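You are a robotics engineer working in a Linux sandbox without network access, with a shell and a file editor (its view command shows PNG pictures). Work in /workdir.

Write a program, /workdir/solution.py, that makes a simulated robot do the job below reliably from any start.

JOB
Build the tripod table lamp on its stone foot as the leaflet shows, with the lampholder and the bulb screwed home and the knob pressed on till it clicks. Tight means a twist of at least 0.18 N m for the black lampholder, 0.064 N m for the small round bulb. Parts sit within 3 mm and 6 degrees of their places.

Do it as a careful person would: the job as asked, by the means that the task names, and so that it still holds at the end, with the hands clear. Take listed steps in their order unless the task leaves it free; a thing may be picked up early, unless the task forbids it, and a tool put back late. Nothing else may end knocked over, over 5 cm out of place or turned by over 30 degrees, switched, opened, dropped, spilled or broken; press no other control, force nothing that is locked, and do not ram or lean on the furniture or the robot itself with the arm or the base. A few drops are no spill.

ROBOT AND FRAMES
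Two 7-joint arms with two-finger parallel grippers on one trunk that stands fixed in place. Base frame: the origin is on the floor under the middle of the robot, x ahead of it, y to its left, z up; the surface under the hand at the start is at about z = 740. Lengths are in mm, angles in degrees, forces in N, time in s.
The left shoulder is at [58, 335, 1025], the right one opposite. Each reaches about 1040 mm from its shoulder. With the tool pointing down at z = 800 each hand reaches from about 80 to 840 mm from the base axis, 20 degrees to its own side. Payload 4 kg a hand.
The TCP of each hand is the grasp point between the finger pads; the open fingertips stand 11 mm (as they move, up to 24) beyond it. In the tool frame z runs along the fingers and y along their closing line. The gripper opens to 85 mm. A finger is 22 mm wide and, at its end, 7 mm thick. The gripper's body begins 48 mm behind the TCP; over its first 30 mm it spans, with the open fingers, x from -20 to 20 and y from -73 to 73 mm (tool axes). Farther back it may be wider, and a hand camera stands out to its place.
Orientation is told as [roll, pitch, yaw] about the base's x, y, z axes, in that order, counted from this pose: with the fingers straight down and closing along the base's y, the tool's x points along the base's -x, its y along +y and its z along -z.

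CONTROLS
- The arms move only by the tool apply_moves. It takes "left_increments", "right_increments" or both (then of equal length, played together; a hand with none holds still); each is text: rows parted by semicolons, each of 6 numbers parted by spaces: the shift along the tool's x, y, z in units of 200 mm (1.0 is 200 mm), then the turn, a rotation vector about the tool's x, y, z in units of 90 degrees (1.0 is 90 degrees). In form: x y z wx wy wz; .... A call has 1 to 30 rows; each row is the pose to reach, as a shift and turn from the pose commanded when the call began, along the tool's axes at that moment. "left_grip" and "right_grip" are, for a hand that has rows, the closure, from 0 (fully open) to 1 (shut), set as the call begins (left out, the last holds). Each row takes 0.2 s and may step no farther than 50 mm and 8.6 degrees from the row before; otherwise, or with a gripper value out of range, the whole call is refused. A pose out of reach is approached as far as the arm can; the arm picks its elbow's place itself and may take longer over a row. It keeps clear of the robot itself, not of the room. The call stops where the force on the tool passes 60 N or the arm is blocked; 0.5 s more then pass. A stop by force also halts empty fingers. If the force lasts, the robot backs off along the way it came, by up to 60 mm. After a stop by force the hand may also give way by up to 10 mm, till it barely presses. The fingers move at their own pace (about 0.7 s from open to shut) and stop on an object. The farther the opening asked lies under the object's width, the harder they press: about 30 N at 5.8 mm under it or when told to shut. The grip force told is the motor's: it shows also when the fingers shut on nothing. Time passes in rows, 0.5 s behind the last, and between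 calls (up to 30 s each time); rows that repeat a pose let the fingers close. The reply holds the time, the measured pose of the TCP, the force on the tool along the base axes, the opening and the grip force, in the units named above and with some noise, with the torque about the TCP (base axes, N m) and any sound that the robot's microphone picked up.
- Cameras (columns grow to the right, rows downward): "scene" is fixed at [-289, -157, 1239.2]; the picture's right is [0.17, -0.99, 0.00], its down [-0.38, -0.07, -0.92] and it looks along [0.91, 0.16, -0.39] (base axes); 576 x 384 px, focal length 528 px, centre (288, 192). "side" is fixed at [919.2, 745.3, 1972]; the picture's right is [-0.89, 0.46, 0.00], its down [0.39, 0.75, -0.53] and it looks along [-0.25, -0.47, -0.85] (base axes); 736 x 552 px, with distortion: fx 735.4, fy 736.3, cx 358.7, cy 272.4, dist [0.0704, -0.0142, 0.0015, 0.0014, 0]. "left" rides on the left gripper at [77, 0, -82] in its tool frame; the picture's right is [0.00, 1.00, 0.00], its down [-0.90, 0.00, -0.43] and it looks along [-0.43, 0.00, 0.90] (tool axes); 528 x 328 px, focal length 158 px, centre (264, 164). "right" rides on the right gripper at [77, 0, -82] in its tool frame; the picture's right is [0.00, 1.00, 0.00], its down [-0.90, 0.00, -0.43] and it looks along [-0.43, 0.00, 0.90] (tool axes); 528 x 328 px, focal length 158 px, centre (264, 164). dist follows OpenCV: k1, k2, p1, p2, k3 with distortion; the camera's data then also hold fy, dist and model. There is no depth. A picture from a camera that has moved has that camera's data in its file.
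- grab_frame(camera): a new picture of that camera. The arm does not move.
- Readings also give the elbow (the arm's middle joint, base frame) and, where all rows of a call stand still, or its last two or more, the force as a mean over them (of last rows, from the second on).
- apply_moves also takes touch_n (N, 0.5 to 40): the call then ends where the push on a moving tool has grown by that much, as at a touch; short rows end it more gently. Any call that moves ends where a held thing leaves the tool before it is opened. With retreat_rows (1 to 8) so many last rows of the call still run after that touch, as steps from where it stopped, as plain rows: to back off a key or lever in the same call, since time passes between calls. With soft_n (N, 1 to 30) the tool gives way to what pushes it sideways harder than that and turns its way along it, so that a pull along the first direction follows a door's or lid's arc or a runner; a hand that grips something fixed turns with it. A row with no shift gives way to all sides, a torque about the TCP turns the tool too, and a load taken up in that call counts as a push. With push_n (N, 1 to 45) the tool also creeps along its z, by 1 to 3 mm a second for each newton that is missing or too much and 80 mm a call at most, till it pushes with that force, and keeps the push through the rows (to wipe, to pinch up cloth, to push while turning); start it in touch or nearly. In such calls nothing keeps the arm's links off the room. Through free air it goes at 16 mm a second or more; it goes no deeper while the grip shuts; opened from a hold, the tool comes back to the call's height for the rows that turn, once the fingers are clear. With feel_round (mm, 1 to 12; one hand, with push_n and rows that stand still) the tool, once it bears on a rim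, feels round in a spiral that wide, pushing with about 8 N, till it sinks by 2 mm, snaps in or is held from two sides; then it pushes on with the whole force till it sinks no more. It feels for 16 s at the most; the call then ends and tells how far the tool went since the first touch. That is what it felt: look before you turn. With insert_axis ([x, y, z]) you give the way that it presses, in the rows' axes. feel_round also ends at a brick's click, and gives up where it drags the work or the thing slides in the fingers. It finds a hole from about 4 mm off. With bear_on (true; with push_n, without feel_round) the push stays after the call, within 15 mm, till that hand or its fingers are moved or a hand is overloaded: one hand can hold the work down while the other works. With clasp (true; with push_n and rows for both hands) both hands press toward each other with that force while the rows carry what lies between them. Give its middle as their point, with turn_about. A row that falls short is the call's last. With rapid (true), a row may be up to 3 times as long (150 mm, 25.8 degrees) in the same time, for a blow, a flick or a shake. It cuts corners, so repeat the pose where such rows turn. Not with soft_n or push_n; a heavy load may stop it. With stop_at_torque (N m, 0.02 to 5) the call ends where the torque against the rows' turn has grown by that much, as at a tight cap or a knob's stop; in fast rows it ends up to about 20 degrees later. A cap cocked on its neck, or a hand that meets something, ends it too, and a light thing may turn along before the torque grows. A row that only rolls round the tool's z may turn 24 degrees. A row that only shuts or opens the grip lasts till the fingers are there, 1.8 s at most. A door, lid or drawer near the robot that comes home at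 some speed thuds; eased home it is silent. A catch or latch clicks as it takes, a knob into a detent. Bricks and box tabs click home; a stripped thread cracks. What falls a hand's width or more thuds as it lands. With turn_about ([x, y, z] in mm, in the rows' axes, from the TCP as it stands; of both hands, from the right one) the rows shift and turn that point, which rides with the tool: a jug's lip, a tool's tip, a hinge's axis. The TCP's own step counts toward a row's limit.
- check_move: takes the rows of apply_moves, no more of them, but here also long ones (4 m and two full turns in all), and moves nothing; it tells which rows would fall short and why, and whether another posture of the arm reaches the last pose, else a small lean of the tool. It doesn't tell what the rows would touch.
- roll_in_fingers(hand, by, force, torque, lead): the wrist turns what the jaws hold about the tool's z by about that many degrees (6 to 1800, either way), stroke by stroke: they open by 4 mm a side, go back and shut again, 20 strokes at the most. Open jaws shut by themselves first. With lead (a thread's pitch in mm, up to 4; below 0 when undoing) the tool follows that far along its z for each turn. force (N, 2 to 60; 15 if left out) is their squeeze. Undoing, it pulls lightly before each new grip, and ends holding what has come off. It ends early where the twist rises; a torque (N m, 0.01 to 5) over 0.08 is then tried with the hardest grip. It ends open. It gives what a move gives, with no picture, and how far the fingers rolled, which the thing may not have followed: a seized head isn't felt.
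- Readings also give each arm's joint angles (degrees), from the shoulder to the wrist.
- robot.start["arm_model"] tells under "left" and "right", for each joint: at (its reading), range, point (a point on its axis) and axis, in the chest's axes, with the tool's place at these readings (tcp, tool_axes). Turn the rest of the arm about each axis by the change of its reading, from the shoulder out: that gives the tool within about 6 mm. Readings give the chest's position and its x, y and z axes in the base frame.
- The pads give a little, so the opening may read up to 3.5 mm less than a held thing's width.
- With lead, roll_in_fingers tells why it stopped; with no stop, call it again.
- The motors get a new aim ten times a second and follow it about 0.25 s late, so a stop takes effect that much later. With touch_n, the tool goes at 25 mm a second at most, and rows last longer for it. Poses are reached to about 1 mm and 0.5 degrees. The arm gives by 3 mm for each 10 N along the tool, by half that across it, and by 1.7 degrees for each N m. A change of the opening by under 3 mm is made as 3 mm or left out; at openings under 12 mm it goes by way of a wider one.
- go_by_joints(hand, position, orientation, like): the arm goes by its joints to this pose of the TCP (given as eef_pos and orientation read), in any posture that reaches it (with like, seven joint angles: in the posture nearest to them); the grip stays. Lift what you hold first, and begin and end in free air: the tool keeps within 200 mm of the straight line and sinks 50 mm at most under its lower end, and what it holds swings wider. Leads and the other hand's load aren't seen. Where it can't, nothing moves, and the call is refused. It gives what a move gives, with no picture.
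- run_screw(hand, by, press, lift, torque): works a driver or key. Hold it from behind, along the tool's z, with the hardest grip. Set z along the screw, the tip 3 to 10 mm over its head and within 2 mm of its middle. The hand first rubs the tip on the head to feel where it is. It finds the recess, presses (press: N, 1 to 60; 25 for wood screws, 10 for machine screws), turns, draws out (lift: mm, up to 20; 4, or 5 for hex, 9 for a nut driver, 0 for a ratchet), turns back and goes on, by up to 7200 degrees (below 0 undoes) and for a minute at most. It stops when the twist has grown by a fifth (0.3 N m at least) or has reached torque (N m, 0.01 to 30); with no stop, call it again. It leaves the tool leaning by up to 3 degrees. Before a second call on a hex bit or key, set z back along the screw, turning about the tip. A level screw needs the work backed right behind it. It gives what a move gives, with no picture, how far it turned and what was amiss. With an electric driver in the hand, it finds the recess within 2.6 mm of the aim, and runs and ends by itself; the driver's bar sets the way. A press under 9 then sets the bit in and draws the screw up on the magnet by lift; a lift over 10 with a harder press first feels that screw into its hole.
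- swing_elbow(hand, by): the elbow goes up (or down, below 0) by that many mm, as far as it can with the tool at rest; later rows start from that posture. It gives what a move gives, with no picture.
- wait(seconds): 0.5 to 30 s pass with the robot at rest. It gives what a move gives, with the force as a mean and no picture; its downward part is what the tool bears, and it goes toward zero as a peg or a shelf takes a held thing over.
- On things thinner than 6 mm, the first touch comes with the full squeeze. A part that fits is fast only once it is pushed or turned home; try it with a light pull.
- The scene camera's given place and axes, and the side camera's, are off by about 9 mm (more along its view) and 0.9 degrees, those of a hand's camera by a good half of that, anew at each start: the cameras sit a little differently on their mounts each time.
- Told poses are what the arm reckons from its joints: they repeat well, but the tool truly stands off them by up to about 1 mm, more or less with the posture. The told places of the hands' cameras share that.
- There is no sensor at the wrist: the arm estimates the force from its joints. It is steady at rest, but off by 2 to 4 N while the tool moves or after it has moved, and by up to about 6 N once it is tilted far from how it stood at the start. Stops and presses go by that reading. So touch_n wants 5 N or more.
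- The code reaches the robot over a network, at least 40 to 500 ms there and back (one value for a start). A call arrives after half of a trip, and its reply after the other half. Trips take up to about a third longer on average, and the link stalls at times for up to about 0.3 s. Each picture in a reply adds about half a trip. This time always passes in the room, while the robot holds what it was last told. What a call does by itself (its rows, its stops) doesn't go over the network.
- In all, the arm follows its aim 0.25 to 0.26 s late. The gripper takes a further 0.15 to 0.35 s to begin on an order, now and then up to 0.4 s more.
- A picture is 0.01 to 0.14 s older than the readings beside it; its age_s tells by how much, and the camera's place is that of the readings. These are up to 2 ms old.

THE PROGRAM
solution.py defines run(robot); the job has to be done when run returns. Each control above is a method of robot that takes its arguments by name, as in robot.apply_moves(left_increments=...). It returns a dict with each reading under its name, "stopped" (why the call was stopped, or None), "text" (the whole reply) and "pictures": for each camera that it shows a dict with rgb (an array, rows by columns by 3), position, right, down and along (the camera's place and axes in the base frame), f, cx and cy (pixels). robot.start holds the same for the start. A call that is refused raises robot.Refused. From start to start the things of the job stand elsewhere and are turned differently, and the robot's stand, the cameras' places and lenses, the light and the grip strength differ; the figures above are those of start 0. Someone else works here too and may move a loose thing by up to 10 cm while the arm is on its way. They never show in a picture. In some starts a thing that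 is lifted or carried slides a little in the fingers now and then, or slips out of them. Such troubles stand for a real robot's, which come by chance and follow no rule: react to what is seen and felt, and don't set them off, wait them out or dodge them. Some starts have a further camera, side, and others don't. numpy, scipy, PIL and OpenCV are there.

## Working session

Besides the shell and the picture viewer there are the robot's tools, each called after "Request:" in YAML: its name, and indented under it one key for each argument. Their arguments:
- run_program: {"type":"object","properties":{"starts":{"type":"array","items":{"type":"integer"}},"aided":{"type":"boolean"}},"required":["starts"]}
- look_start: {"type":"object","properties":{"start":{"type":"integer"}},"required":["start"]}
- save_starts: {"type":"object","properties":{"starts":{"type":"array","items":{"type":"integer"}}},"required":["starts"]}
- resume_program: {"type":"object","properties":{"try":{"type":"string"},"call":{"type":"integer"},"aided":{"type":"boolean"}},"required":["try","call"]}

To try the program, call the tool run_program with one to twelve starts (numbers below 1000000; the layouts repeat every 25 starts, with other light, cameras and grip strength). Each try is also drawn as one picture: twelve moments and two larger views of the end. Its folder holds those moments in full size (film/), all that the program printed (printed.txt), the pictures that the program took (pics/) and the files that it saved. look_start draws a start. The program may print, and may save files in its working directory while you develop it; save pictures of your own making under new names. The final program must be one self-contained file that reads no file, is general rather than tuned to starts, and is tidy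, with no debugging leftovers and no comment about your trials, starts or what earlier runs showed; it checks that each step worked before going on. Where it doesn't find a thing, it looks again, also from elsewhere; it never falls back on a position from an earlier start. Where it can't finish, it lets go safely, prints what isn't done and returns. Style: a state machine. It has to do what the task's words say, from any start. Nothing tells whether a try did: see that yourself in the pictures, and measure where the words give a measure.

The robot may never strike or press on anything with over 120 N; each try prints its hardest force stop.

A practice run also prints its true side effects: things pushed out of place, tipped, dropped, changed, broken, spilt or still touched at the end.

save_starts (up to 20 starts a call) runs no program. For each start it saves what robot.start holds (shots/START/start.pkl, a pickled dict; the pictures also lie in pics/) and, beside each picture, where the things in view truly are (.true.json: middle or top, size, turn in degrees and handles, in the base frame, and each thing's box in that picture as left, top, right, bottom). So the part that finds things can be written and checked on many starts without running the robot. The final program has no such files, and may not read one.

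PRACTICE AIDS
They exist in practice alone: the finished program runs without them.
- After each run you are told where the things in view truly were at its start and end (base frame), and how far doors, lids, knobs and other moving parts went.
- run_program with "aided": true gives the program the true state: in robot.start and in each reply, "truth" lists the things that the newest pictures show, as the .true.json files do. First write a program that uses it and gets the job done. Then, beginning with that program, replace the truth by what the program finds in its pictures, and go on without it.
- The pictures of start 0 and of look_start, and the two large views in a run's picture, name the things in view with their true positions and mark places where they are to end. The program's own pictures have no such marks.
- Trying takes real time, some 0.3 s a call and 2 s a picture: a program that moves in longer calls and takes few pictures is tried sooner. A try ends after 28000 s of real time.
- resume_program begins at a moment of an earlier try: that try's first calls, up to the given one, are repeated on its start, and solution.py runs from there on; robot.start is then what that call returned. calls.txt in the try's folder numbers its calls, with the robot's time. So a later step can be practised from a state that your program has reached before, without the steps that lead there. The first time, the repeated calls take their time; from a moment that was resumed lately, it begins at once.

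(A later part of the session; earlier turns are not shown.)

```bash
cd /workdir && cat src/c_vision.py src/d_arm.py
```

```text
# ---------------------------------------------------------------- seeing

def band(values, low, high, soft):
    return np.clip(np.minimum(values - low, high - values) / soft + 0.5, 0, 1)


# Each colour is a range of lightness, redness and yellowness: logarithms, counted from the table's wood.
COLOURS = {
    "table": ((-0.55, 0.4), (-0.04, 0.04), (-0.08, 0.12)),
    "stone": ((-0.5, 0.3), (-0.14, -0.02), (-0.27, -0.09)),
    "wood": ((-0.85, -0.24), (0.005, 0.11), (-0.07, 0.11)),
    "oak": ((-0.9, 0.25), (0.04, 0.2), (0.09, 0.42)),
    "brass": ((-1.2, 1.0), (-0.1, 0.3), (0.24, 2.0)),
    "navy": ((-3.0, -0.35), (-0.4, 0.0), (-2.0, -0.21)),
    "white": ((-0.08, 1.0), (-0.13, 0.02), (-0.3, -0.07)),
    "opal": ((-1.0, 1.0), (-0.13, 0.0), (-0.28, -0.07)),
    "black": ((-4.0, -0.35), (-0.2, 0.01), (-0.4, -0.08)),
    "cream": ((-0.22, 0.6), (-0.08, 0.04), (-0.13, 0.1)),
    "walnut": ((-1.3, -0.1), (0.11, 0.5), (0.03, 0.33)),
}


class Thing:
    """A thing of the job and where it was last seen."""

    def __init__(self, name, frame, shape=None, members=()):
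        self.name, self.frame, self.members = name, frame, {name, *members}
        self.shape = shape or SHAPES[name.split()[0]]

    def at(self, frame):
        return Thing(self.name, frame, self.shape, self.members)

    @property
    def cloud(self):
        return self.frame.out(self.shape.cloud)


class Mount:
    """How a hand's camera truly sits on its tool, and how far its focal length is off."""

    def __init__(self):
        self.offset = np.zeros(7)
        self.known = self.fitted = False

    @property
    def frame(self):
        return CAMERA_MOUNT * Frame(self.offset[:3], turn(self.offset[3:6]))


class View:
    """A picture of a hand's camera, with the tool's pose and what it held at that time."""

    def __init__(self, picture, mount, tool, opening, load=None):
        self.mount, self.tool, self.opening, self.loads = mount, tool, opening, [load] if load else []
        self.focal, self.centre = picture["f"], np.array([picture["cx"], picture["cy"]]) - 0.5
        self.image = cv2.GaussianBlur(np.asarray(picture["rgb"], np.float32), (0, 0), 0.6)
        self.size = np.array(self.image.shape[1::-1])
        self.maps = {}
        self.tones = self.relative_tones()

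    def relative_tones(self):
        logs = np.log(self.image + 4)
        tones = np.dstack([logs.mean(axis=2), logs[..., 0] - logs[..., 1], logs[..., :2].mean(axis=2) - logs[..., 2]])
        upper = tones[:self.size[1] * 3 // 5].reshape(-1, 3)
        lit = upper[upper[:, 0] > np.percentile(upper[:, 0], 35)]
        wooden = lit[lit[:, 2] > np.percentile(lit[:, 2], 90) - 0.12]
        return tones - np.median(wooden, axis=0) + (0.05, 0, 0)

    @property
    def camera(self):
        return self.tool * self.mount.frame

    def project(self, points):
        """Pixels and depths of points in the base frame."""
        local = self.camera.into(points)
        depth = local[..., 2]
        return local[..., :2] / np.maximum(depth, 3)[..., None] * (self.focal + self.mount.offset[6]) + self.centre, depth

    def inside(self, pixels, depth, border=3):
        return np.all((pixels > border) & (pixels < self.size - 1 - border), axis=-1) & (depth > 25)

    def colour(self, name):
        if name not in self.maps:
            bands = [band(self.tones[..., i], *COLOURS[name][i], soft) for i, soft in enumerate((0.2, 0.04, 0.06))]
            self.maps[name] = np.prod(bands, axis=0)
            if name == "brass":
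                self.maps[name] = np.maximum(self.maps[name], band(self.tones[..., 0], 0.42, 2, 0.1) * (self.tones[..., 2] > -0.12))
        return self.maps[name]

    def clear(self):
        """Where the picture is not covered by the hand or its load."""
        if "clear" not in self.maps:
            mask = np.ones(self.image.shape[:2], np.uint8)
            bodies = [self.tool.out(solid.corners) for solid in finger_solids(self.opening) + HAND_BODY[:1]]
            for corners in bodies + [load.frame.out(solid.corners) for load in self.loads for solid in load.shape.solids]:
                pixels = self.project(corners)[0].clip(-3000, 3000)
                cv2.fillConvexPoly(mask, cv2.convexHull(pixels.astype(np.int32)), 0)
            self.maps["clear"] = cv2.erode(mask, np.ones((3, 3), np.uint8), iterations=2 if self.mount.known else 7)
        return self.maps["clear"]

    def sample(self, name, points):
        """The share of a colour at these points, and whether they are in view."""
        pixels, depth = self.project(points)
        u, v = np.moveaxis(np.round(pixels.clip(0, self.size - 1)).astype(int), -1, 0)
        return self.colour(name)[v, u], self.inside(pixels, depth) & (self.clear()[v, u] > 0)

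    def hidden(self, points, others):
        eye = self.camera.p
        hidden = np.zeros(len(points), bool)
        for solid in finger_solids(self.opening) + HAND_BODY[:1]:
            hidden |= solid.hides(self.tool.into(points), self.tool.into(eye), 1.5 if self.mount.known else 5)
        for other in others:
            local, local_eye = other.frame.into(points), other.frame.into(eye)
            rays = unit(local - local_eye)
            for solid in other.shape.solids:
                near = np.linalg.norm(np.cross(rays, solid.middle - local_eye), axis=1) < solid.extent + 2
                if near.any():
                    hidden[near] |= solid.hides(local[near], local_eye, 1.0) & (solid.distance(local[near]) > 1.2)
        return hidden

    def edges(self, thing, reach, others=()):
        """Looks for a thing's edges near where they should be.

        Gives the model's points, their normals in the picture, how far along these the edges lie, their strength and weight.
        """
        frame = thing.frame
        points, tangents, outward, steps, weights = thing.shape.outline(frame.into(self.camera.p))
        points, tangents, outward = frame.out(points), tangents @ frame.R.T, outward @ frame.R.T
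        pixels, depth = self.project(points)
        along = self.project(points + tangents * 0.5)[0] - pixels
        keep = self.inside(pixels, depth) & (np.linalg.norm(along, axis=1) > 0.1 * self.focal / np.maximum(depth, 1))
        if thing.name != "pads":
            keep &= ~self.hidden(points, [thing] + [other for other in [*others, *self.loads] if other.name not in thing.members])
        if not keep.any():
            return np.zeros((0, 3)), np.zeros((0, 2)), np.zeros(0), np.zeros(0), np.zeros(0)
        points, pixels, along, outward, steps = points[keep], pixels[keep], unit(along[keep]), outward[keep], steps[keep]
        normals = along[:, ::-1] * (1, -1)
        normals *= np.where(np.sum((self.project(points + outward * 0.5)[0] - pixels) * normals, axis=1) < 0, -1, 1)[:, None]
        offsets = np.arange(-reach - 1, reach + 1.01, 0.25)
        profile = 0
        for slide in (-0.7, 0, 0.7):
            at = (pixels[:, None] + normals[:, None] * offsets[:, None] + along[:, None] * slide).astype(np.float32)
            profile = profile + cv2.remap(self.image, at[..., 0], at[..., 1], cv2.INTER_CUBIC, borderMode=cv2.BORDER_REPLICATE) / 3
        change, offsets = profile[:, :-4] - profile[:, 4:], offsets[2:-2]
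        size = np.linalg.norm(change, axis=2)
        agree = np.einsum("nkc,nc->nk", change, steps) / (size + 1e-6)
        size = size * np.where(steps.any(axis=1)[:, None], np.clip(0.3 + 2 * agree, 0.15, 1), 1)
        peaks = (size[:, 1:-1] >= size[:, 2:]) & (size[:, 1:-1] > size[:, :-2])
        merit = peaks * size[:, 1:-1] ** 0.7 * np.exp(-0.5 * (offsets[1:-1] / reach) ** 2)
        rows, best = np.arange(len(points)), merit.argmax(axis=1) + 1
        before, peak, after = size[rows, best - 1], size[rows, best], size[rows, best + 1]
        shift = offsets[best] + 0.125 * (before - after) / np.minimum(before - 2 * peak + after, -1e-6)
        found = merit.max(axis=1) > 0
        return points, normals, np.where(found, shift, 0), np.where(found, peak, 0), weights[keep]

    def pulls(self, points, normals):
        """How far each edge moves along its normal in the picture for a shift of its point, and for the focal length."""
        camera = self.camera
        local = camera.into(points)
        across = np.sum(local[:, :2] * normals, axis=1) / local[:, 2]
        return (np.column_stack([normals, -across]) * (self.focal / local[:, 2:])) @ camera.R.T, across


ON_TABLE = (30, 30, 0, 0, 0, 0)
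MOUNT_SPREAD = np.array([3.5, 3.5, 7, 0.5, 0.5, 0.5, 0.8])
EDGE_NOISE = 0.45


def fit(views, freedom, reaches, others=(), axes=EYE, mounts=(), pivot=None):
    """Moves things until their edges lie on those in the pictures.

    freedom maps each thing to the spread of its shift along, and turn about, the given axes.
    The mounts that are named are adjusted too, and then the finger pads count as well.
    """
    things, mounts = list(freedom), list(mounts)
    spread = np.concatenate([np.array(freedom[t], float) for t in things] + [MOUNT_SPREAD for _ in mounts]
                            + [np.full(3, 0.35 if mounts else 0.0) for _ in views])
    state = np.zeros(len(spread))
    first_mount, first_view = 6 * len(things), 6 * len(things) + 7 * len(mounts)
    for k, mount in enumerate(mounts):
        state[first_mount + 7 * k:first_mount + 7 * k + 7] = mount.offset
    centres = [t.frame.p.copy() if pivot is None else t.frame.out(pivot) for t in things]
    free = spread > 0
    for reach in reaches:
        blocks, misses, weights = [], [], []
        for v, view in enumerate(views):
            pads = [Thing("pads", view.tool, pads_shape(view.opening))] if view.mount in mounts and view.opening > 40 else []
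            for k, thing in enumerate(things + pads):
                points, normals, shift, strength, trust = view.edges(thing, reach, others)
                pull, across = view.pulls(points, normals)
                block = np.zeros((len(points), len(spread)))
                if k < len(things):
                    block[:, 6 * k:6 * k + 6] = np.hstack([pull @ axes, np.radians(np.cross(points - centres[k], pull)) @ axes])
                    block[:, first_view + 3 * v:first_view + 3 * v + 3] = -pull
                    shift = shift + pull @ state[first_view + 3 * v:first_view + 3 * v + 3]
                if view.mount in mounts:
                    camera, m = view.camera, first_mount + 7 * mounts.index(view.mount)
                    swing = np.radians(np.cross(points - camera.p, pull))
                    block[:, m:m + 7] = np.column_stack([-pull @ camera.R, -swing @ camera.R, across])
                blocks.append(block)
                misses.append(shift)
                weights.append(trust * np.clip((strength - 2) / 14, 0, 1) / EDGE_NOISE ** 2)
        if not blocks:
            return
        block, miss, weight = np.vstack(blocks)[:, free], np.concatenate(misses), np.concatenate(weights)
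        move, prior = np.zeros(free.sum()), 1 / spread[free] ** 2
        for _ in range(6):
            robust = weight / (1 + ((miss - block @ move) / max(0.35, reach / 4)) ** 2)
            move = np.linalg.solve(block.T @ (block * robust[:, None]) + np.diag(prior), block.T @ (robust * miss) - prior * state[free])
        step = np.zeros(len(spread))
        step[free] = move
        state += step
        for k, thing in enumerate(things):
            shift, spin = axes @ step[6 * k:6 * k + 3], turn(axes @ step[6 * k + 3:6 * k + 6])
            thing.frame = Frame(centres[k] + shift + spin @ (thing.frame.p - centres[k]), spin @ thing.frame.R)
            centres[k] = centres[k] + shift
        for k, mount in enumerate(mounts):
            mount.offset = state[first_mount + 7 * k:first_mount + 7 * k + 7].copy()


def seat_camera(views):
    """A first fit of one camera's mount: to the fingers, which alone stay the same in all its pictures."""
    view = copy.copy(views[0])
    view.image = np.percentile([v.image for v in views], 60, axis=0).astype(np.float32)
    tries = []
    for along in (0, -9, 9):
        view.mount.offset = np.r_[0, 0, along, np.zeros(4)]
        fit([view], {}, (12, 8, 5, 3, 2), mounts=[view.mount])
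        tries.append((support([view], Thing("pads", view.tool, pads_shape(view.opening)))[0], view.mount.offset))
    view.mount.offset = max(tries, key=lambda entry: entry[0])[1]
    view.mount.known = True


def support(views, thing, others=(), slack=1.0):
    """The share of a thing's edges that the pictures show where they should be, and how many were in view."""
    hits = []
    for view in views:
        _, _, shift, strength, _ = view.edges(thing, slack + 0.5, others)
        hits.append((np.abs(shift) < slack) * np.clip((strength - 4) / 5, 0, 1))
    hits = np.concatenate(hits)
    return (float(hits.mean()) if len(hits) else 0.0), len(hits)


def likeness(views, shape, places, axes=EYE, patches=None):
    """How well the colours in the pictures agree with the shape standing at each of these places."""
    score, scale = np.zeros(len(places)), 0.0
    for colour, points, weight in patches or shape.patches:
        at = places[:, None] + points @ axes.T
        total, count = np.zeros(len(places)), np.zeros(len(places))
        for view in views:
            share, seen = view.sample(colour, at)
            trust = seen * np.minimum(1.0, 400 / np.linalg.norm(places - view.camera.p, axis=1))[:, None] ** 3
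            total += (share * trust).sum(axis=1)
            count += trust.sum(axis=1)
        score += weight * total / (count + 0.12 * len(points))
        scale += max(weight, 0)
    return score / scale


def scan(views, shape, places, turns, count=3):
    """The likeliest frames of a shape among these places and turns, by colour."""
    rough_patches = [(colour, points[::max(1, len(points) // 4)], weight) for colour, points, weight in shape.patches[:2]]
    found = []
    for axes in turns:
        rough = likeness(views, shape, places, axes, rough_patches)
        likely = places[np.argsort(-rough)[:300 + 3000 // len(turns)]]
        scores = likeness(views, shape, likely, axes)
        found += [(scores[i], likely[i], axes) for i in np.argsort(-scores)[:200]]
    best = []
    for _, place, axes in sorted(found, key=lambda entry: -entry[0]):
        if all(norm(place - other.p) > 0.5 * max(shape.radius, 15) for other in best):
            best.append(Frame(place, axes))
            if len(best) == count:
                break
    return best


def yaws(angles):
    return [turn((0, 0, angle)) for angle in angles]


def lightness(views, points):
    """The mean lightness that the pictures show at these points."""
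    total, count = 0.0, 1e-6
    for view in views:
        pixels, depth = view.project(points)
        u, v = np.moveaxis(np.round(pixels.clip(0, view.size - 1)).astype(int), -1, 0)
        trust = view.inside(pixels, depth) * view.clear()[v, u] / np.maximum(depth, 100) ** 2 * 1e5
        total, count = total + view.tones[v, u, 0] * trust, count + trust
    return total / count


# The three marks that tell how a round thing is turned: their radii, their height, and whether they are light or dark.
MARKS = {"foot": ((48, 51, 54), FOOT_TOP, -1), "shade": (range(38, 70, 5), 91.5, 1)}


def turn_by_marks(views, thing, radii, z, sign):
    """Turns a thing so that its three marks lie where the pictures are lightest (sign 1) or darkest (sign -1)."""
    angles = np.arange(-60, 60, 1.5)
    marks = np.array([[heading(angle + mark) * r + UP * z for mark in SOCKET_ANGLES for r in radii] for angle in angles])
    thing.frame = spun(thing.frame, angles[np.argmax(sign * lightness(views, thing.frame.out(marks)).mean(axis=1))])


def turn_by_shaft(views, foot):
    """Turns the foot by thirds till its shaft is where the pictures show one; tells whether that was plain to see."""
    frames = [spun(foot.frame, angle) for angle in (0, 120, 240)]
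    strengths = [np.concatenate([view.edges(Thing("shaft", frame), 1.5, [foot])[3] for view in views]) for frame in frames]
    marks = np.array([np.median(strength) if len(strength) else 0.0 for strength in strengths])
    foot.frame = frames[marks.argmax()]
    log("shaft", marks)  #dbg
    return marks.max() > 1.8 * np.median(marks) + 1


def area(centre, half, spacing, z):
    steps = np.arange(-(half // spacing), half // spacing + 1) * spacing
    x, y = np.meshgrid(centre[0] + steps, centre[1] + steps)
    return np.column_stack([x.ravel(), y.ravel(), np.full(x.size, float(z))])


# ---------------------------------------------------------------- arms

WRIST_BACK = 310.0
UPPER_ARM, FOREARM = 420.8, 314.4
WRIST_REACH = (255.0, 730.0)
FULL_OPENING = 85.0


def rows_text(rows):
    return ";".join(" ".join("%.5f" % v for v in row) for row in rows)


class Arm:
    """One arm: keeps its commanded pose and turns tool poses into rows."""

    def __init__(self, robot, side):
        self.robot, self.side, self.reply = robot, side, robot.start
        model = robot.start["arm_model"][side]
        chest = Frame(robot.start["chest position"], np.array(robot.start["chest axes"]).T)
        self.shoulder = chest.out(model["point"][1])
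        self.outward = np.sign(self.shoulder[1])
        self.roll_sign = -np.sign(np.dot(model["axis"][6], model["tool_axes"][2]))
        self.aim = self.measured()
        self.clicked = False

    def read(self, key):
        return self.reply[self.side + "_" + key]

    @property
    def tool(self):
        R = Rotation.from_euler("xyz", self.read("orientation"), degrees=True).as_matrix()
        return Frame(self.read("eef_pos"), R @ np.diag([-1.0, 1.0, -1.0]))

    @property
    def opening(self):
        return float(self.read("opening"))

    @property
    def force(self):
        return np.array(self.read("wrist_force"), float)

    def measured(self):
        tool = self.tool
        rough = self.bearing_to(tool) + self.roll_sign * self.read("joint angles")[6]
        azimuth = rough + wrap(bearing(tool.R[:, 1]) + 90 - rough)
        return Pose(tool.p, azimuth, np.degrees(np.arctan2(tool.R[2, 0], -tool.R[2, 2])))

    def wrist(self, pose):
        return pose.p - pose.R[:, 2] * WRIST_BACK - self.shoulder

    def bearing_to(self, pose):
        return bearing(self.wrist(pose))

    def twist(self, pose):
        """How far the hand is rolled from the middle of its range at this pose."""
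        return wrap(pose.azimuth - self.bearing_to(pose))

    def unwound(self, pose):
        """The same pose, its azimuth counted the way round that the wrist can roll."""
        return Pose(pose.p, self.bearing_to(pose) + self.twist(pose), pose.tilt)

    def ease(self, pose):
        """How far inside its reach and its joints' ranges the arm is at this pose, in about mm."""
        wrist = self.wrist(pose)
        span = norm(wrist)
        corner = np.arccos(np.clip((span ** 2 + FOREARM ** 2 - UPPER_ARM ** 2) / (2 * span * FOREARM), -1, 1))
        slope = np.arcsin(wrist[2] / span) - corner
        forearm = heading(bearing(wrist)) * np.cos(slope) + UP * np.sin(slope)
        x, y, z = pose.R.T
        hinge = np.cross(z, forearm)
        bend = np.degrees(np.arccos(np.clip(forearm @ z, -1, 1)))
        bend_down = np.degrees(np.arctan2(hinge @ heading(bearing(wrist) - 90), forearm @ z))
        roll, way = np.degrees(np.arctan2(hinge @ x, hinge @ y)), bearing(wrist) * self.outward
        return min(WRIST_REACH[1] - span, span - WRIST_REACH[0], 3 * (114 - bend), 3 * (bend_down - 5),
                   2 * (158 - max(abs(roll), abs(self.twist(pose)))), norm(wrist[:2]) - 130,
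                   3 * (115 - way), 3 * (68 + way), wrist[1] * self.outward + 620)

    def polar(self, pose):
        """A pose told by its wrist's bearing and distance, the TCP's height, the twist and the tilt."""
        return np.array([self.bearing_to(pose), norm(self.wrist(pose)[:2]), pose.p[2], pose.azimuth - self.bearing_to(pose), pose.tilt])

    def from_polar(self, polar, least=0.0):
        """The pose told that way; rolled back, and drawn in or out, as far as it takes to be in reach."""
        way, distance, z, twist, tilt = polar
        azimuth = way + np.clip(twist, -150, 150)
        back = tool_axes(azimuth, tilt)[:, 2] * WRIST_BACK
        rise = z - back[2] - self.shoulder[2]
        limits = np.sqrt(np.maximum((np.array(WRIST_REACH) + (least + 1, -least - 1)) ** 2 - rise ** 2, 0))
        for change in (*sorted(range(-240, 240, 8), key=abs), 0):
            pose = Pose(self.shoulder + heading(way) * (np.clip(distance, *limits) + change) + back, azimuth, tilt).at_height(z)
            if self.ease(pose) >= least:
                break
        return pose

    def within_reach(self, pose, least=0.0):
        return pose if self.ease(pose) >= least else self.from_polar(self.polar(pose), least)

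    def poses_along(self, waypoints, step, turn_step):
        poses, last = [], self.aim
        for pose in waypoints:
            swing = np.hypot(pose.azimuth - last.azimuth, pose.tilt - last.tilt)
            count = int(max(1, np.ceil(norm(pose.p - last.p) / step), np.ceil(swing / turn_step)))
            poses += [last.toward(pose, (i + 1) / count) for i in range(count)]
            last = pose
        return poses

    def rows_to(self, poses):
        rows, last = [], np.zeros(3)
        for pose in poses:
            short = turn_of(self.aim.R.T @ pose.R)
            last = min((short, short - 360 * unit(short)), key=lambda way: norm(way - last))
            rows.append(np.r_[self.aim.into(pose.p) / 200, last / 90])
        return rows_text(rows)

    def play(self, poses, opening=None, **options):
        """One call of apply_moves; returns why it stopped, or None."""
        options[self.side + "_increments"] = self.rows_to(poses)
        if opening is not None:
            options[self.side + "_grip"] = float(np.clip(1 - opening / FULL_OPENING, 0, 1))
        self.reply = self.robot.apply_moves(**options)
        stopped = self.reply["stopped"]
        if not stopped:
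            self.aim = poses[-1]
        elif "row's line" in stopped:
            line = poses[-1].p - self.aim.p
            self.aim = self.aim.toward(poses[-1], (self.tool.p - self.aim.p) @ line / max(line @ line, 1e-6))
        else:
            self.aim = self.measured()
        self.clicked |= any(sound in self.reply["text"] for sound in ("snap", "click"))
        return stopped

    def follow(self, waypoints, step=45.0, turn_step=8.2, opening=None, **options):
        """Goes through the waypoints; returns why it stopped, or None."""
        poses = self.poses_along(waypoints, step, turn_step)
        for i in range(0, len(poses), 30):
            stopped = self.play(poses[i:i + 30], opening, **options)
            if stopped:
                return stopped
            if norm(self.aim.p - self.tool.p) > 8:
                return "fell short"
        return None

    def set_opening(self, opening):
        self.play([self.aim], opening)

    def rest(self, seconds=0.5):
        self.reply = self.robot.wait(seconds=seconds)

    def go_by_joints(self, pose, like):
        """In free air: goes to a pose, in the posture nearest to these joint angles."""
        angles = Rotation.from_matrix(pose.R @ np.diag([-1.0, 1.0, -1.0])).as_euler("xyz", degrees=True)
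        try:
            self.reply = self.robot.go_by_joints(hand=self.side, position=pose.p.tolist(), orientation=angles.tolist(), like=list(like))
        except self.robot.Refused:
            log("go_by_joints refused")  #dbg
            return False
        self.aim = self.measured() if self.reply["stopped"] else self.unwound(pose)
        return not self.reply["stopped"]

    def reset_aim(self):
        """Makes the pose that is measured the one that is commanded."""
        self.aim = self.measured()
        self.go_by_joints(self.aim, self.read("joint angles"))
```

```bash
cd /workdir && cat src/e_scene.py src/f_hands.py
```

```text
# ---------------------------------------------------------------- the scene

CELL = 4.0
MAP_CORNER, MAP_SIZE = np.array([-400.0, -1200.0]), np.array([480, 600])
TRAVEL_MARGIN = 12.0
TRAVEL_FLOOR = TABLE_Z + ROD_TOP + 30


class Scene:
    """The things on the table. A rider stands in a tray or on the foot, and goes where that goes."""

    def __init__(self):
        self.things, self.riders = {}, {}
        self.unseen_top = TABLE_Z + SHAPES["leaflet"].height

    def __getitem__(self, name):
        return self.things[name]

    def copy(self):
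        scene = copy.copy(self)
        scene.things, scene.riders = {name: thing.at(thing.frame) for name, thing in self.things.items()}, dict(self.riders)
        return scene

    def place(self, name, frame):
        """The thing stands by itself at this frame."""
        self.riders.pop(name, None)
        self.things.setdefault(name, Thing(name, frame)).frame = frame
        for rider, (base, slot) in self.riders.items():
            if base == name:
                self.things[rider].frame = frame * slot

    def seat(self, name, base, slot):
        self.place(name, self.things[base].frame * slot)
        self.riders[name] = (base, slot)

    def remove(self, name):
        self.riders.pop(name, None)
        return self.things.pop(name)

    def base_of(self, name):
        return self.riders[name][0] if name in self.riders else name

    def slots(self, base):
        return {name: slot for name, (other, slot) in self.riders.items() if other == base}

    def group(self, name):
        """The thing together with what stands in or on it, as one."""
        return joined(name, self.things[name].frame, self.slots(name))

    def groups(self, without=()):
        return [self.group(name) for name in self.things if name not in self.riders and name not in without]

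    def standing(self, without=()):
        return [thing for name, thing in self.things.items() if name not in without]

    def cloud(self, without=()):
        return np.vstack([np.zeros((0, 3))] + [thing.cloud for thing in self.standing(without)])


def joined(base, frame, slots):
    pieces = [(SHAPES[name.split()[0]], slot, 0.5) for name, slot in slots.items()]
    pieces.insert(len(pieces) if base in TRAYS else 0, (SHAPES[base.split()[0]], Frame(), 1.0))
    shape = Shape(SHAPES[base.split()[0]].radius, max(piece.height + slot.p[2] for piece, slot, _ in pieces))
    for piece in pieces:
        shape.include(*piece)
    return Thing(base, frame, shape, slots)


class Heights:
    """The tops of all things as a map, grown by a margin."""

    def __init__(self, cloud, floor=TABLE_Z, margin=TRAVEL_MARGIN):
        tops = np.full(MAP_SIZE, floor, np.float32)
        np.maximum.at(tops, self.cells(cloud), cloud[:, 2])
        size = 2 * int(np.ceil(margin / CELL)) + 1
        self.tops = cv2.dilate(tops, cv2.getStructuringElement(cv2.MORPH_ELLIPSE, (size, size))) + margin
        self.margin = margin

    def free(self, places):
        """Those of these places that lie on top, with nothing on them."""
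        return places[np.abs(self.tops[self.cells(places)] - self.margin - places[:, 2]) < 2]

    @staticmethod
    def cells(points):
        return tuple(((points[:, :2] - MAP_CORNER) / CELL).astype(int).clip(0, MAP_SIZE - 1).T)

    def lift(self, pose, skin):
        """How much higher the hand and its load must be to pass over everything."""
        points = pose.out(skin)
        return float((self.tops[self.cells(points)] - points[:, 2]).max())

    def above(self, pose, skin):
        return pose.shifted(UP * max(0.0, self.lift(pose, skin)))


def clearance(pose, opening, cloud, cap=15.0):
    """The gap between the hand and the nearest of these points."""
    local = pose.into(cloud)
    local = local[(np.abs(local[:, 0] - 24) < 84 + cap) & (np.abs(local[:, 1]) < 75 + cap) & (local[:, 2] < 25 + cap)]
    gap = cap
    for solid in hand_solids(opening):
        low, high = solid.corners.min(axis=0) - cap, solid.corners.max(axis=0) + cap
        near = local[np.all((local > low) & (local < high), axis=1)]
        if len(near):
            gap = min(gap, float(solid.distance(near).min()))
    return gap


def routes(arm, start, goal, skin):
    """Ways from one pose to another, as (rise, crossing, descent, whether it is a roomy one); the roomier ones first."""
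    a, b = arm.polar(start), arm.polar(goal)
    extent = max(norm(goal.p - start.p), 3 * abs(b[3] - a[3]), 5 * abs(b[4] - a[4]), 10 * abs(b[0] - a[0]))
    if extent < 130:
        yield [], [start.toward(goal, share) for share in np.linspace(0, 1, int(extent / 12) + 2)[1:]], [], True
    level = max(a[2], b[2])
    floor = max(level, TRAVEL_FLOOR - min(((pose.out(skin) - pose.p)[:, 2].min() for pose in (start, goal))))
    high, low = list(floor + np.arange(0, 200, 30)), list(np.arange(floor - 30, level - 1, -30))
    plain, bowed = ((0, 0), (0, 1)), ((-70, 0), (70, 0), (-150, 0))
    for heights, shapes in ((high, plain), (high, bowed), (low, plain + bowed)):
        for z, (bow, upright) in itertools.product(heights, shapes):
            shares = np.linspace(0, 1, int((extent + 3 * abs(bow)) / 12) + 2)
            way = a + (b - a) * shares[:, None]
            way[:, 1] += bow * np.sin(np.pi * shares)
            way[:, 2] = z
            way[:, 4] *= 1 - upright * np.sin(np.pi * shares)
            crossing = [arm.from_polar(polar) for polar in way]
            rise = [arm.from_polar(np.r_[a[:2], h, a[3:]]) for h in np.arange(z, a[2] + 3, -14)[::-1]]
            descent = [arm.from_polar(np.r_[b[:2], h, b[3:]]) for h in np.arange(z - 14, b[2] + 3, -14)]
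            yield rise, crossing[1:], descent + [goal], heights is high and not bow


def find_route(arm, start, goal, skin, heights):
    """The first way that is in reach and clear of everything, or None."""
    least = min(0.0, arm.ease(start), arm.ease(goal)) - 3
    for route in routes(arm, start, goal, skin):
        if all(arm.ease(pose) >= least and heights.lift(pose, skin) < 2 for stretch in route[:3] for pose in stretch):
            return route
    return None


# ---------------------------------------------------------------- parts and grips

TILTS = {25: 0, 15: 2, 35: 3, 0: 6, 45: 8, 55: 14, -15: 16}
ROUND = np.arange(0, 360, 15)
HOLDER_SEAT = 160.4
HOLDER_TOP = HOLDER_SEAT + 34


class Part:
    """How a part is held and where it goes.

    It is `width` wide in the fingers, whose lowest corner is `low` above its underside and which bear
    `bearing_at` above that. The levels are those of its underside above the table: it passes over the
    lamp at `top`, meets its mate at `mouth`, comes to `rest`, and after screwing or pressing is at `seat`.
    """

    def __init__(self, width, low, bearing_at, top, mouth, rest, seat=None, spins=ROUND, tilts=TILTS, slack=16.0):
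        self.width, self.low, self.bearing_at = width, low, bearing_at
        self.top, self.mouth, self.rest, self.seat = top, mouth, rest, seat or rest
        self.spins, self.tilts, self.wide = spins, tilts, min(FULL_OPENING, width + slack)

    def grips(self):
        """The ways to hold it, as (cost, the tool in the part's frame)."""
        for tilt, cost in self.tilts.items():
            side, t = (1 if tilt >= 0 else -1), np.radians(abs(tilt))
            ahead = (PAD_HALF - 0.1 * abs(tilt) - self.bearing_at * np.sin(t)) / np.cos(t)
            R = tool_axes(0, tilt)
            grip = Frame(np.array([-side * ahead, 0, self.low]) - R @ (-side * PAD_HALF, 0, finger_tip(self.width)), R)
            for half_turn in (0, 180)[:1 if self.spins is ROUND else 2]:
                yield cost, standing(0, 0, 0, half_turn) * grip

    def paths(self, scene):
        """The ways onto the foot, as frames of the part on the foot: from its seat up to where it comes in."""
        return [[standing(0, 0, z) for z in (self.seat, self.top + 14)]]


class Knob(Part):
    def paths(self, scene):
        return [[standing(SHAFT_OUT, 0, z) for z in (self.seat, self.top + 25)]]


class Leg(Part):
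    def grips(self):
        for lean, cost in ((15, 0), (7, 1), (25, 1), (0, 3), (35, 5), (-10, 8), (-20, 12)):
            for x, z, extra in ((-26, 84, 0), (-31, 93, 2), (-35, 103, 5)):
                for azimuth, tilt, blind in ((0, -lean, 0), (180, lean, 3)):
                    R = tool_axes(azimuth, tilt)
                    yield cost + extra + blind, Frame(np.array([x, 0, z]) - R[:, 2] * (finger_tip(self.width) - 11), R)

    def paths(self, scene):
        taken = [slot.yaw for name, slot in scene.slots("foot").items() if name in RACK_SLOTS]
        return [[standing(0, 0, 0, angle) * standing(SOCKET_OUT + x, 0, z) for x, z in ((0, self.seat), (0, self.top + 10), (16, self.top + 22))]
                for angle in SOCKET_ANGLES if all(abs(wrap(angle - other)) > 30 for other in taken)]


LEG = Leg(10, 0, 0, FOOT_TOP, FOOT_TOP, FOOT_TOP - SOCKET_DEPTH, spins=(0,), slack=10)
FOOT = Part(8, 135, 12, 0, 0, 0, slack=22)
PARTS = {
    "knob": Knob(22, 4, 7, SHAFT_TOP, SHAFT_TOP, 24.5, 23, tilts={15: 0, 25: 2, 35: 6}),
    "leg 1": LEG,
    "leg 2": LEG,
    "leg 3": LEG,
    "collar": Part(41, 2.5, 8, ROD_TOP, ROD_TOP - 12, 109.6),
    "bead": Part(26, 2.5, 6, ROD_TOP, ROD_TOP, 125.6),
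    "sleeve": Part(15, 3, 8, ROD_TOP, ROD_TOP, 141.5),
    "cup": Part(62, 2, 6, ROD_TOP, ROD_TOP, 157.5),
    "holder": Part(26, 17, 9, ROD_TOP, ROD_TOP, 166.2, HOLDER_SEAT, tilts={0: 0}),
    "cover": Part(33, 15, 10, HOLDER_TOP, HOLDER_TOP, HOLDER_SEAT),
    "bulb": Part(39, 36, 11, HOLDER_TOP, HOLDER_TOP, 186.3, 177, tilts={0: 0}),
    "tube": Part(56, 66, 14, 244, ROD_TOP, HOLDER_SEAT, slack=22),
    "shade": Part(62, 83, 10, 253, 169.5, 162, spins=(0, 120, 240), slack=18),
}
THREADS = {"holder": (1.25, 0.34), "bulb": (2.8, 0.125)}  # lead in mm, tightening torque in N m


def levelled(frame, pivot=(0, 0, 0)):
    """The nearest pose with a level closing line that leaves this point of the tool where it is."""
    pose = Pose(frame.p, bearing(frame.R[:, 1]) + 90, np.degrees(np.arctan2(frame.R[2, 0], -frame.R[2, 2])))
    return pose.shifted(frame.out(pivot) - pose.out(pivot))


def merit(arm, frames, opening, cloud, beat=-1e3):
    """How good a row of tool poses is for this arm, or None if it won't do or can't beat a given merit."""
    poses = [levelled(frame) for frame in frames]
    ease = min(arm.ease(pose) for pose in poses)
    worth = -14 * np.exp(-max(ease, 0) / 18) - abs(arm.twist(poses[0])) / 60
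    if ease < 0 or worth < beat:
        return None
    room = clearance(poses[0], opening, cloud)
    for a, b in zip(poses, poses[1:]):
        steps = int(norm(b.p - a.p) / 14) + 1
        for i in range(steps):
            if room < 0.5:
                return None
            room = min(room, clearance(a.shifted((b.p - a.p) * (i + 1) / steps), opening, cloud))
    return None if room < 0.5 else worth - 20 * np.exp(-room / 3)


def best_path(arm, paths, grip, opening, cloud):
    """Of these paths of a part, the best for the arm that holds it with this grip: (merit, path), or None."""
    best = None
    for path in sorted(paths, key=lambda path: abs(arm.twist(levelled(path[0] * grip)))):
        worth = merit(arm, [frame * grip for frame in path], opening, cloud, best[0] if best else -1e3)
        if worth is not None and (not best or worth > best[0]):
            best = (worth, path)
    return best


class Plan:
    """Who takes a part and how: the grip, the part's turn where it is taken, and its path on the foot."""

    def __init__(self, worth, hand, grip, spin, path):
        self.worth, self.hand, self.grip, self.spin, self.path = worth, hand, grip, spin, path


def plan_put(scene, name, hand, grip):
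    part, foot = PARTS[name], scene["foot"].frame
    paths = [[foot * spun(frame, spin) for frame in path] for path in part.paths(scene) for spin in part.spins]
    best = best_path(hand, paths, grip, part.wide, scene.cloud([name]))
    return best and (best[0], [foot.inverse() * frame for frame in best[1]])


def plan_part(scene, name, hands):
    """The best way to take a part and put it on the foot, or None."""
    thing, part, cloud = scene[name], PARTS[name], scene.cloud([name])
    lifts = [[spun(thing.frame, spin).shifted(UP * z) for z in (0, 35)] for spin in part.spins]
    best = None
    for (cost, grip), hand in itertools.product(sorted(part.grips(), key=lambda way: way[0]), hands):
        cost += 0 if hand.mount.fitted else 3
        take = (not best or -cost - 1 > best.worth) and best_path(hand, lifts, grip, part.wide, cloud)
        put = take and (not best or take[0] - cost - 0.5 > best.worth) and plan_put(scene, name, hand, grip)
        if put and (not best or take[0] + put[0] - cost > best.worth):
            best = Plan(take[0] + put[0] - cost, hand, grip, take[1][0].yaw - thing.frame.yaw, put[1])
    return best


def plan_shift(scene, site, hands):
    """The best way to carry the bare foot by its rod to a site, or None."""
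    foot, cloud = scene["foot"].frame, scene.cloud(["foot"])
    low = cloud[cloud[:, 2] < TABLE_Z + 130, :2]
    least = min(FOOT_ROOM, np.linalg.norm(low - foot.p[:2], axis=1).min() - 1)
    if min(np.linalg.norm(low - place[:2], axis=1).min() for place in between(foot.p, site.p, 6, 0)) < least:
        return None
    paths = [[spun(frame, spin) for frame in (foot, foot.shifted(UP * 30), site.shifted(UP * 30), site)] for spin in ROUND]
    ways = [(best_path(hand, paths, grip, FOOT.wide, cloud), cost, hand, grip) for cost, grip in FOOT.grips() for hand in hands]
    plans = [Plan(way[0] - cost, hand, grip, way[1][0].yaw - foot.yaw, way[1]) for way, cost, hand, grip in ways if way]
    return max(plans, key=lambda plan: plan.worth, default=None)


def rehearse(scene, site, hands, beat):
    """The merit of the hardest step with the foot at this site, or None if it does not beat the one given."""
    scene, worst = scene.copy(), 0.0
    scene.place("foot", site)
    for index, name in enumerate(["bulb"] + list(PARTS)):
        plan = plan_part(scene, name, hands)
        if not plan or plan.worth <= beat:
            return None
        worst = min(worst, plan.worth)
        if index:
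            scene.seat(name, "foot", plan.path[0])
    return worst


FOOT_ROOM = 82.0
GOOD_ENOUGH = -17.0


def choose_site(scene, hands):
    """Where to build: where the foot stands if all can be reached there, else as near to that as will do."""
    foot = scene["foot"].frame
    middle = bearing(np.mean([hand.shoulder for hand in hands], axis=0) - foot.p)
    shifts = [(0, 0)] + list(itertools.product((15, 30, 45, 60, 75, 90, 105), middle + np.array([0, 25, -25, 50, -50, 80, -80])))
    sites = [(shift / 9 + abs(spin) / 10 + 3 * bool(shift or spin), spun(foot, spin).shifted(heading(way) * shift))
             for shift, way in shifts for spin in (0, 25, -25, 55)]
    best = (-60.0, None)
    for cost, site in sorted(sites, key=lambda entry: entry[0]):
        if best[0] + cost > GOOD_ENOUGH:
            break
        worst = rehearse(scene, site, hands, best[0] + cost + 0.5)
        if worst is not None and (not cost or plan_shift(scene, site, hands)):
            best = (worst - cost, site)
            log("site", cost, site.p - foot.p, site.yaw - foot.yaw, worst)  #dbg
    return best[1]


PARKING_Z = 1140.0
PLAIN_POSTURE = (-50, 20, 0, 80, 0, 80, 0)


def thinned(start, poses, step, turn_step):
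    """Leaves out the poses that rows of this length can skip."""
    kept, last = [], start
    for pose, following in zip(poses, poses[1:]):
        if norm(following.p - last.p) > step or np.hypot(following.azimuth - last.azimuth, following.tilt - last.tilt) > turn_step:
            kept.append(pose)
            last = pose
    return kept + poses[-1:]


class Hand(Arm):
    """An arm with its camera and what it holds. The hold is the load's frame in the tool's."""

    def __init__(self, robot, side):
        super().__init__(robot, side)
        self.mount = Mount()
        self.load = self.hold = self.first_hold = self.first_seen = None
        self.held_at = 0.0

    @property
    def skin(self):
        points = hand_skin(self.opening)
        return np.vstack([points, self.hold.out(self.load.shape.cloud)]) if self.load else points

    @property
    def carried(self):
        """Where the load is, by the arm's readings."""
        return self.tool * self.hold

    @property
    def level(self):
        return self.carried.p[2] - TABLE_Z

    def look(self):
        self.rest()
        picture = self.robot.grab_frame(camera=self.side)["pictures"][self.side]
        keep(self, picture)  #dbg
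        return View(picture, self.mount, self.tool, self.opening, self.load and self.load.at(self.carried))

    def pose_for(self, frame):
        """The tool pose that puts the load at this frame."""
        return self.near(levelled(frame * self.hold.inverse(), self.hold.p))

    def near(self, pose):
        return Pose(pose.p, self.aim.azimuth + wrap(pose.azimuth - self.aim.azimuth), pose.tilt)

    def parked(self):
        return self.from_polar((50 * self.outward, 430, PARKING_Z, 0, 0))

    def straighten(self):
        """Goes up and, by its joints, to its parking place with the elbow on top; tells whether it did."""
        self.follow([self.aim.at_height(max(self.aim.p[2], PARKING_Z))], step=25)
        return self.tool.p[2] > PARKING_Z - 50 and self.go_by_joints(self.parked(), PLAIN_POSTURE)

    def aloft(self, pose):
        """The pose raised till the hand and its load are above all the loose things."""
        return pose.shifted(UP * max(0.0, TRAVEL_FLOOR - pose.out(self.skin)[:, 2].min()))

    def follow(self, waypoints, **options):
        stopped = super().follow(waypoints, **options)
        self.mind_load()
        return stopped

    def mind_load(self):
        if self.load and self.opening < self.held_at - 4:
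            raise Dropped("the %s has slipped out of the fingers" % self.load.name)

    def move(self, *waypoints, **options):
        self.sweep([self.near(pose) for pose in waypoints], **options)

    def sweep(self, waypoints, **options):
        stopped = self.follow(waypoints, **options)
        if stopped:
            raise Trouble("the %s hand was stopped: %s" % (self.side, stopped))

    def lower(self, pose, force=7.0, step=1.5):
        """Goes toward a pose till it touches something; tells whether it did."""
        return bool(self.follow([self.near(pose)], step=step, touch_n=force))

    def rise(self, by, step=10.0):
        """Goes straight up, as far as the arm reaches."""
        top = next((up for up in np.arange(by, 0, -3.0) if self.ease(self.aim.shifted(UP * up)) > -3), 0.0)
        self.move(self.aim.shifted(UP * top), step=step)

    def grasp(self, thing, width):
        """Shuts the fingers on a thing, and notes how the camera sees it there."""
        self.set_opening(0)
        self.rest()
        if not width - 3.5 < self.opening < width + 2:
            raise Trouble("the fingers are %.1f mm apart on the %s" % (self.opening, thing.name))
        hold = self.tool.inverse() * thing.frame
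        self.load, self.held_at = thing, self.opening
        self.hold = self.first_hold = Frame(hold.p * (1, 0, 1), hold.R)
        self.first_seen = self.hold_in(self.look(), self.hold)
        log("grasp", thing.name, "op", self.opening, "y", hold.p[1], "seen", self.first_seen[0].p - self.hold.p, turn_of(self.first_seen[0].R @ self.hold.R.T), self.first_seen[1])  #dbg

    def release(self, opening):
        self.load = None
        self.set_opening(opening)

    def hold_in(self, view, guess):
        """The hold near a guess that a picture shows, and how well it shows it."""
        load = self.load.at(view.tool * guess)
        fit([view], {load: (2, 0.3, 2, 0.2, 3, 0)}, (4, 3, 2, 1.5), axes=view.tool.R, pivot=guess.into(np.zeros(3)))
        return view.tool.inverse() * load.frame, support([view], load)[0]

    def track_load(self, view):
        """Takes account of any slide of the load in the fingers."""
        self.mind_load()
        first, first_share = self.first_seen
        seen, share = self.hold_in(view, self.hold * self.first_hold.inverse() * first)
        hold = seen * first.inverse() * self.first_hold
        log("track", self.load.name, hold.p - self.first_hold.p, turn_of(hold.R @ self.first_hold.R.T), "share %.2f/%.2f op %.1f" % (share, first_share, self.opening - self.held_at))  #dbg
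        if norm(hold.p - self.hold.p) > 1.5 or norm(turn_of(hold.R @ self.hold.R.T)) > 2.5:
            log("SLID")  #dbg
            pass  #dbg
```

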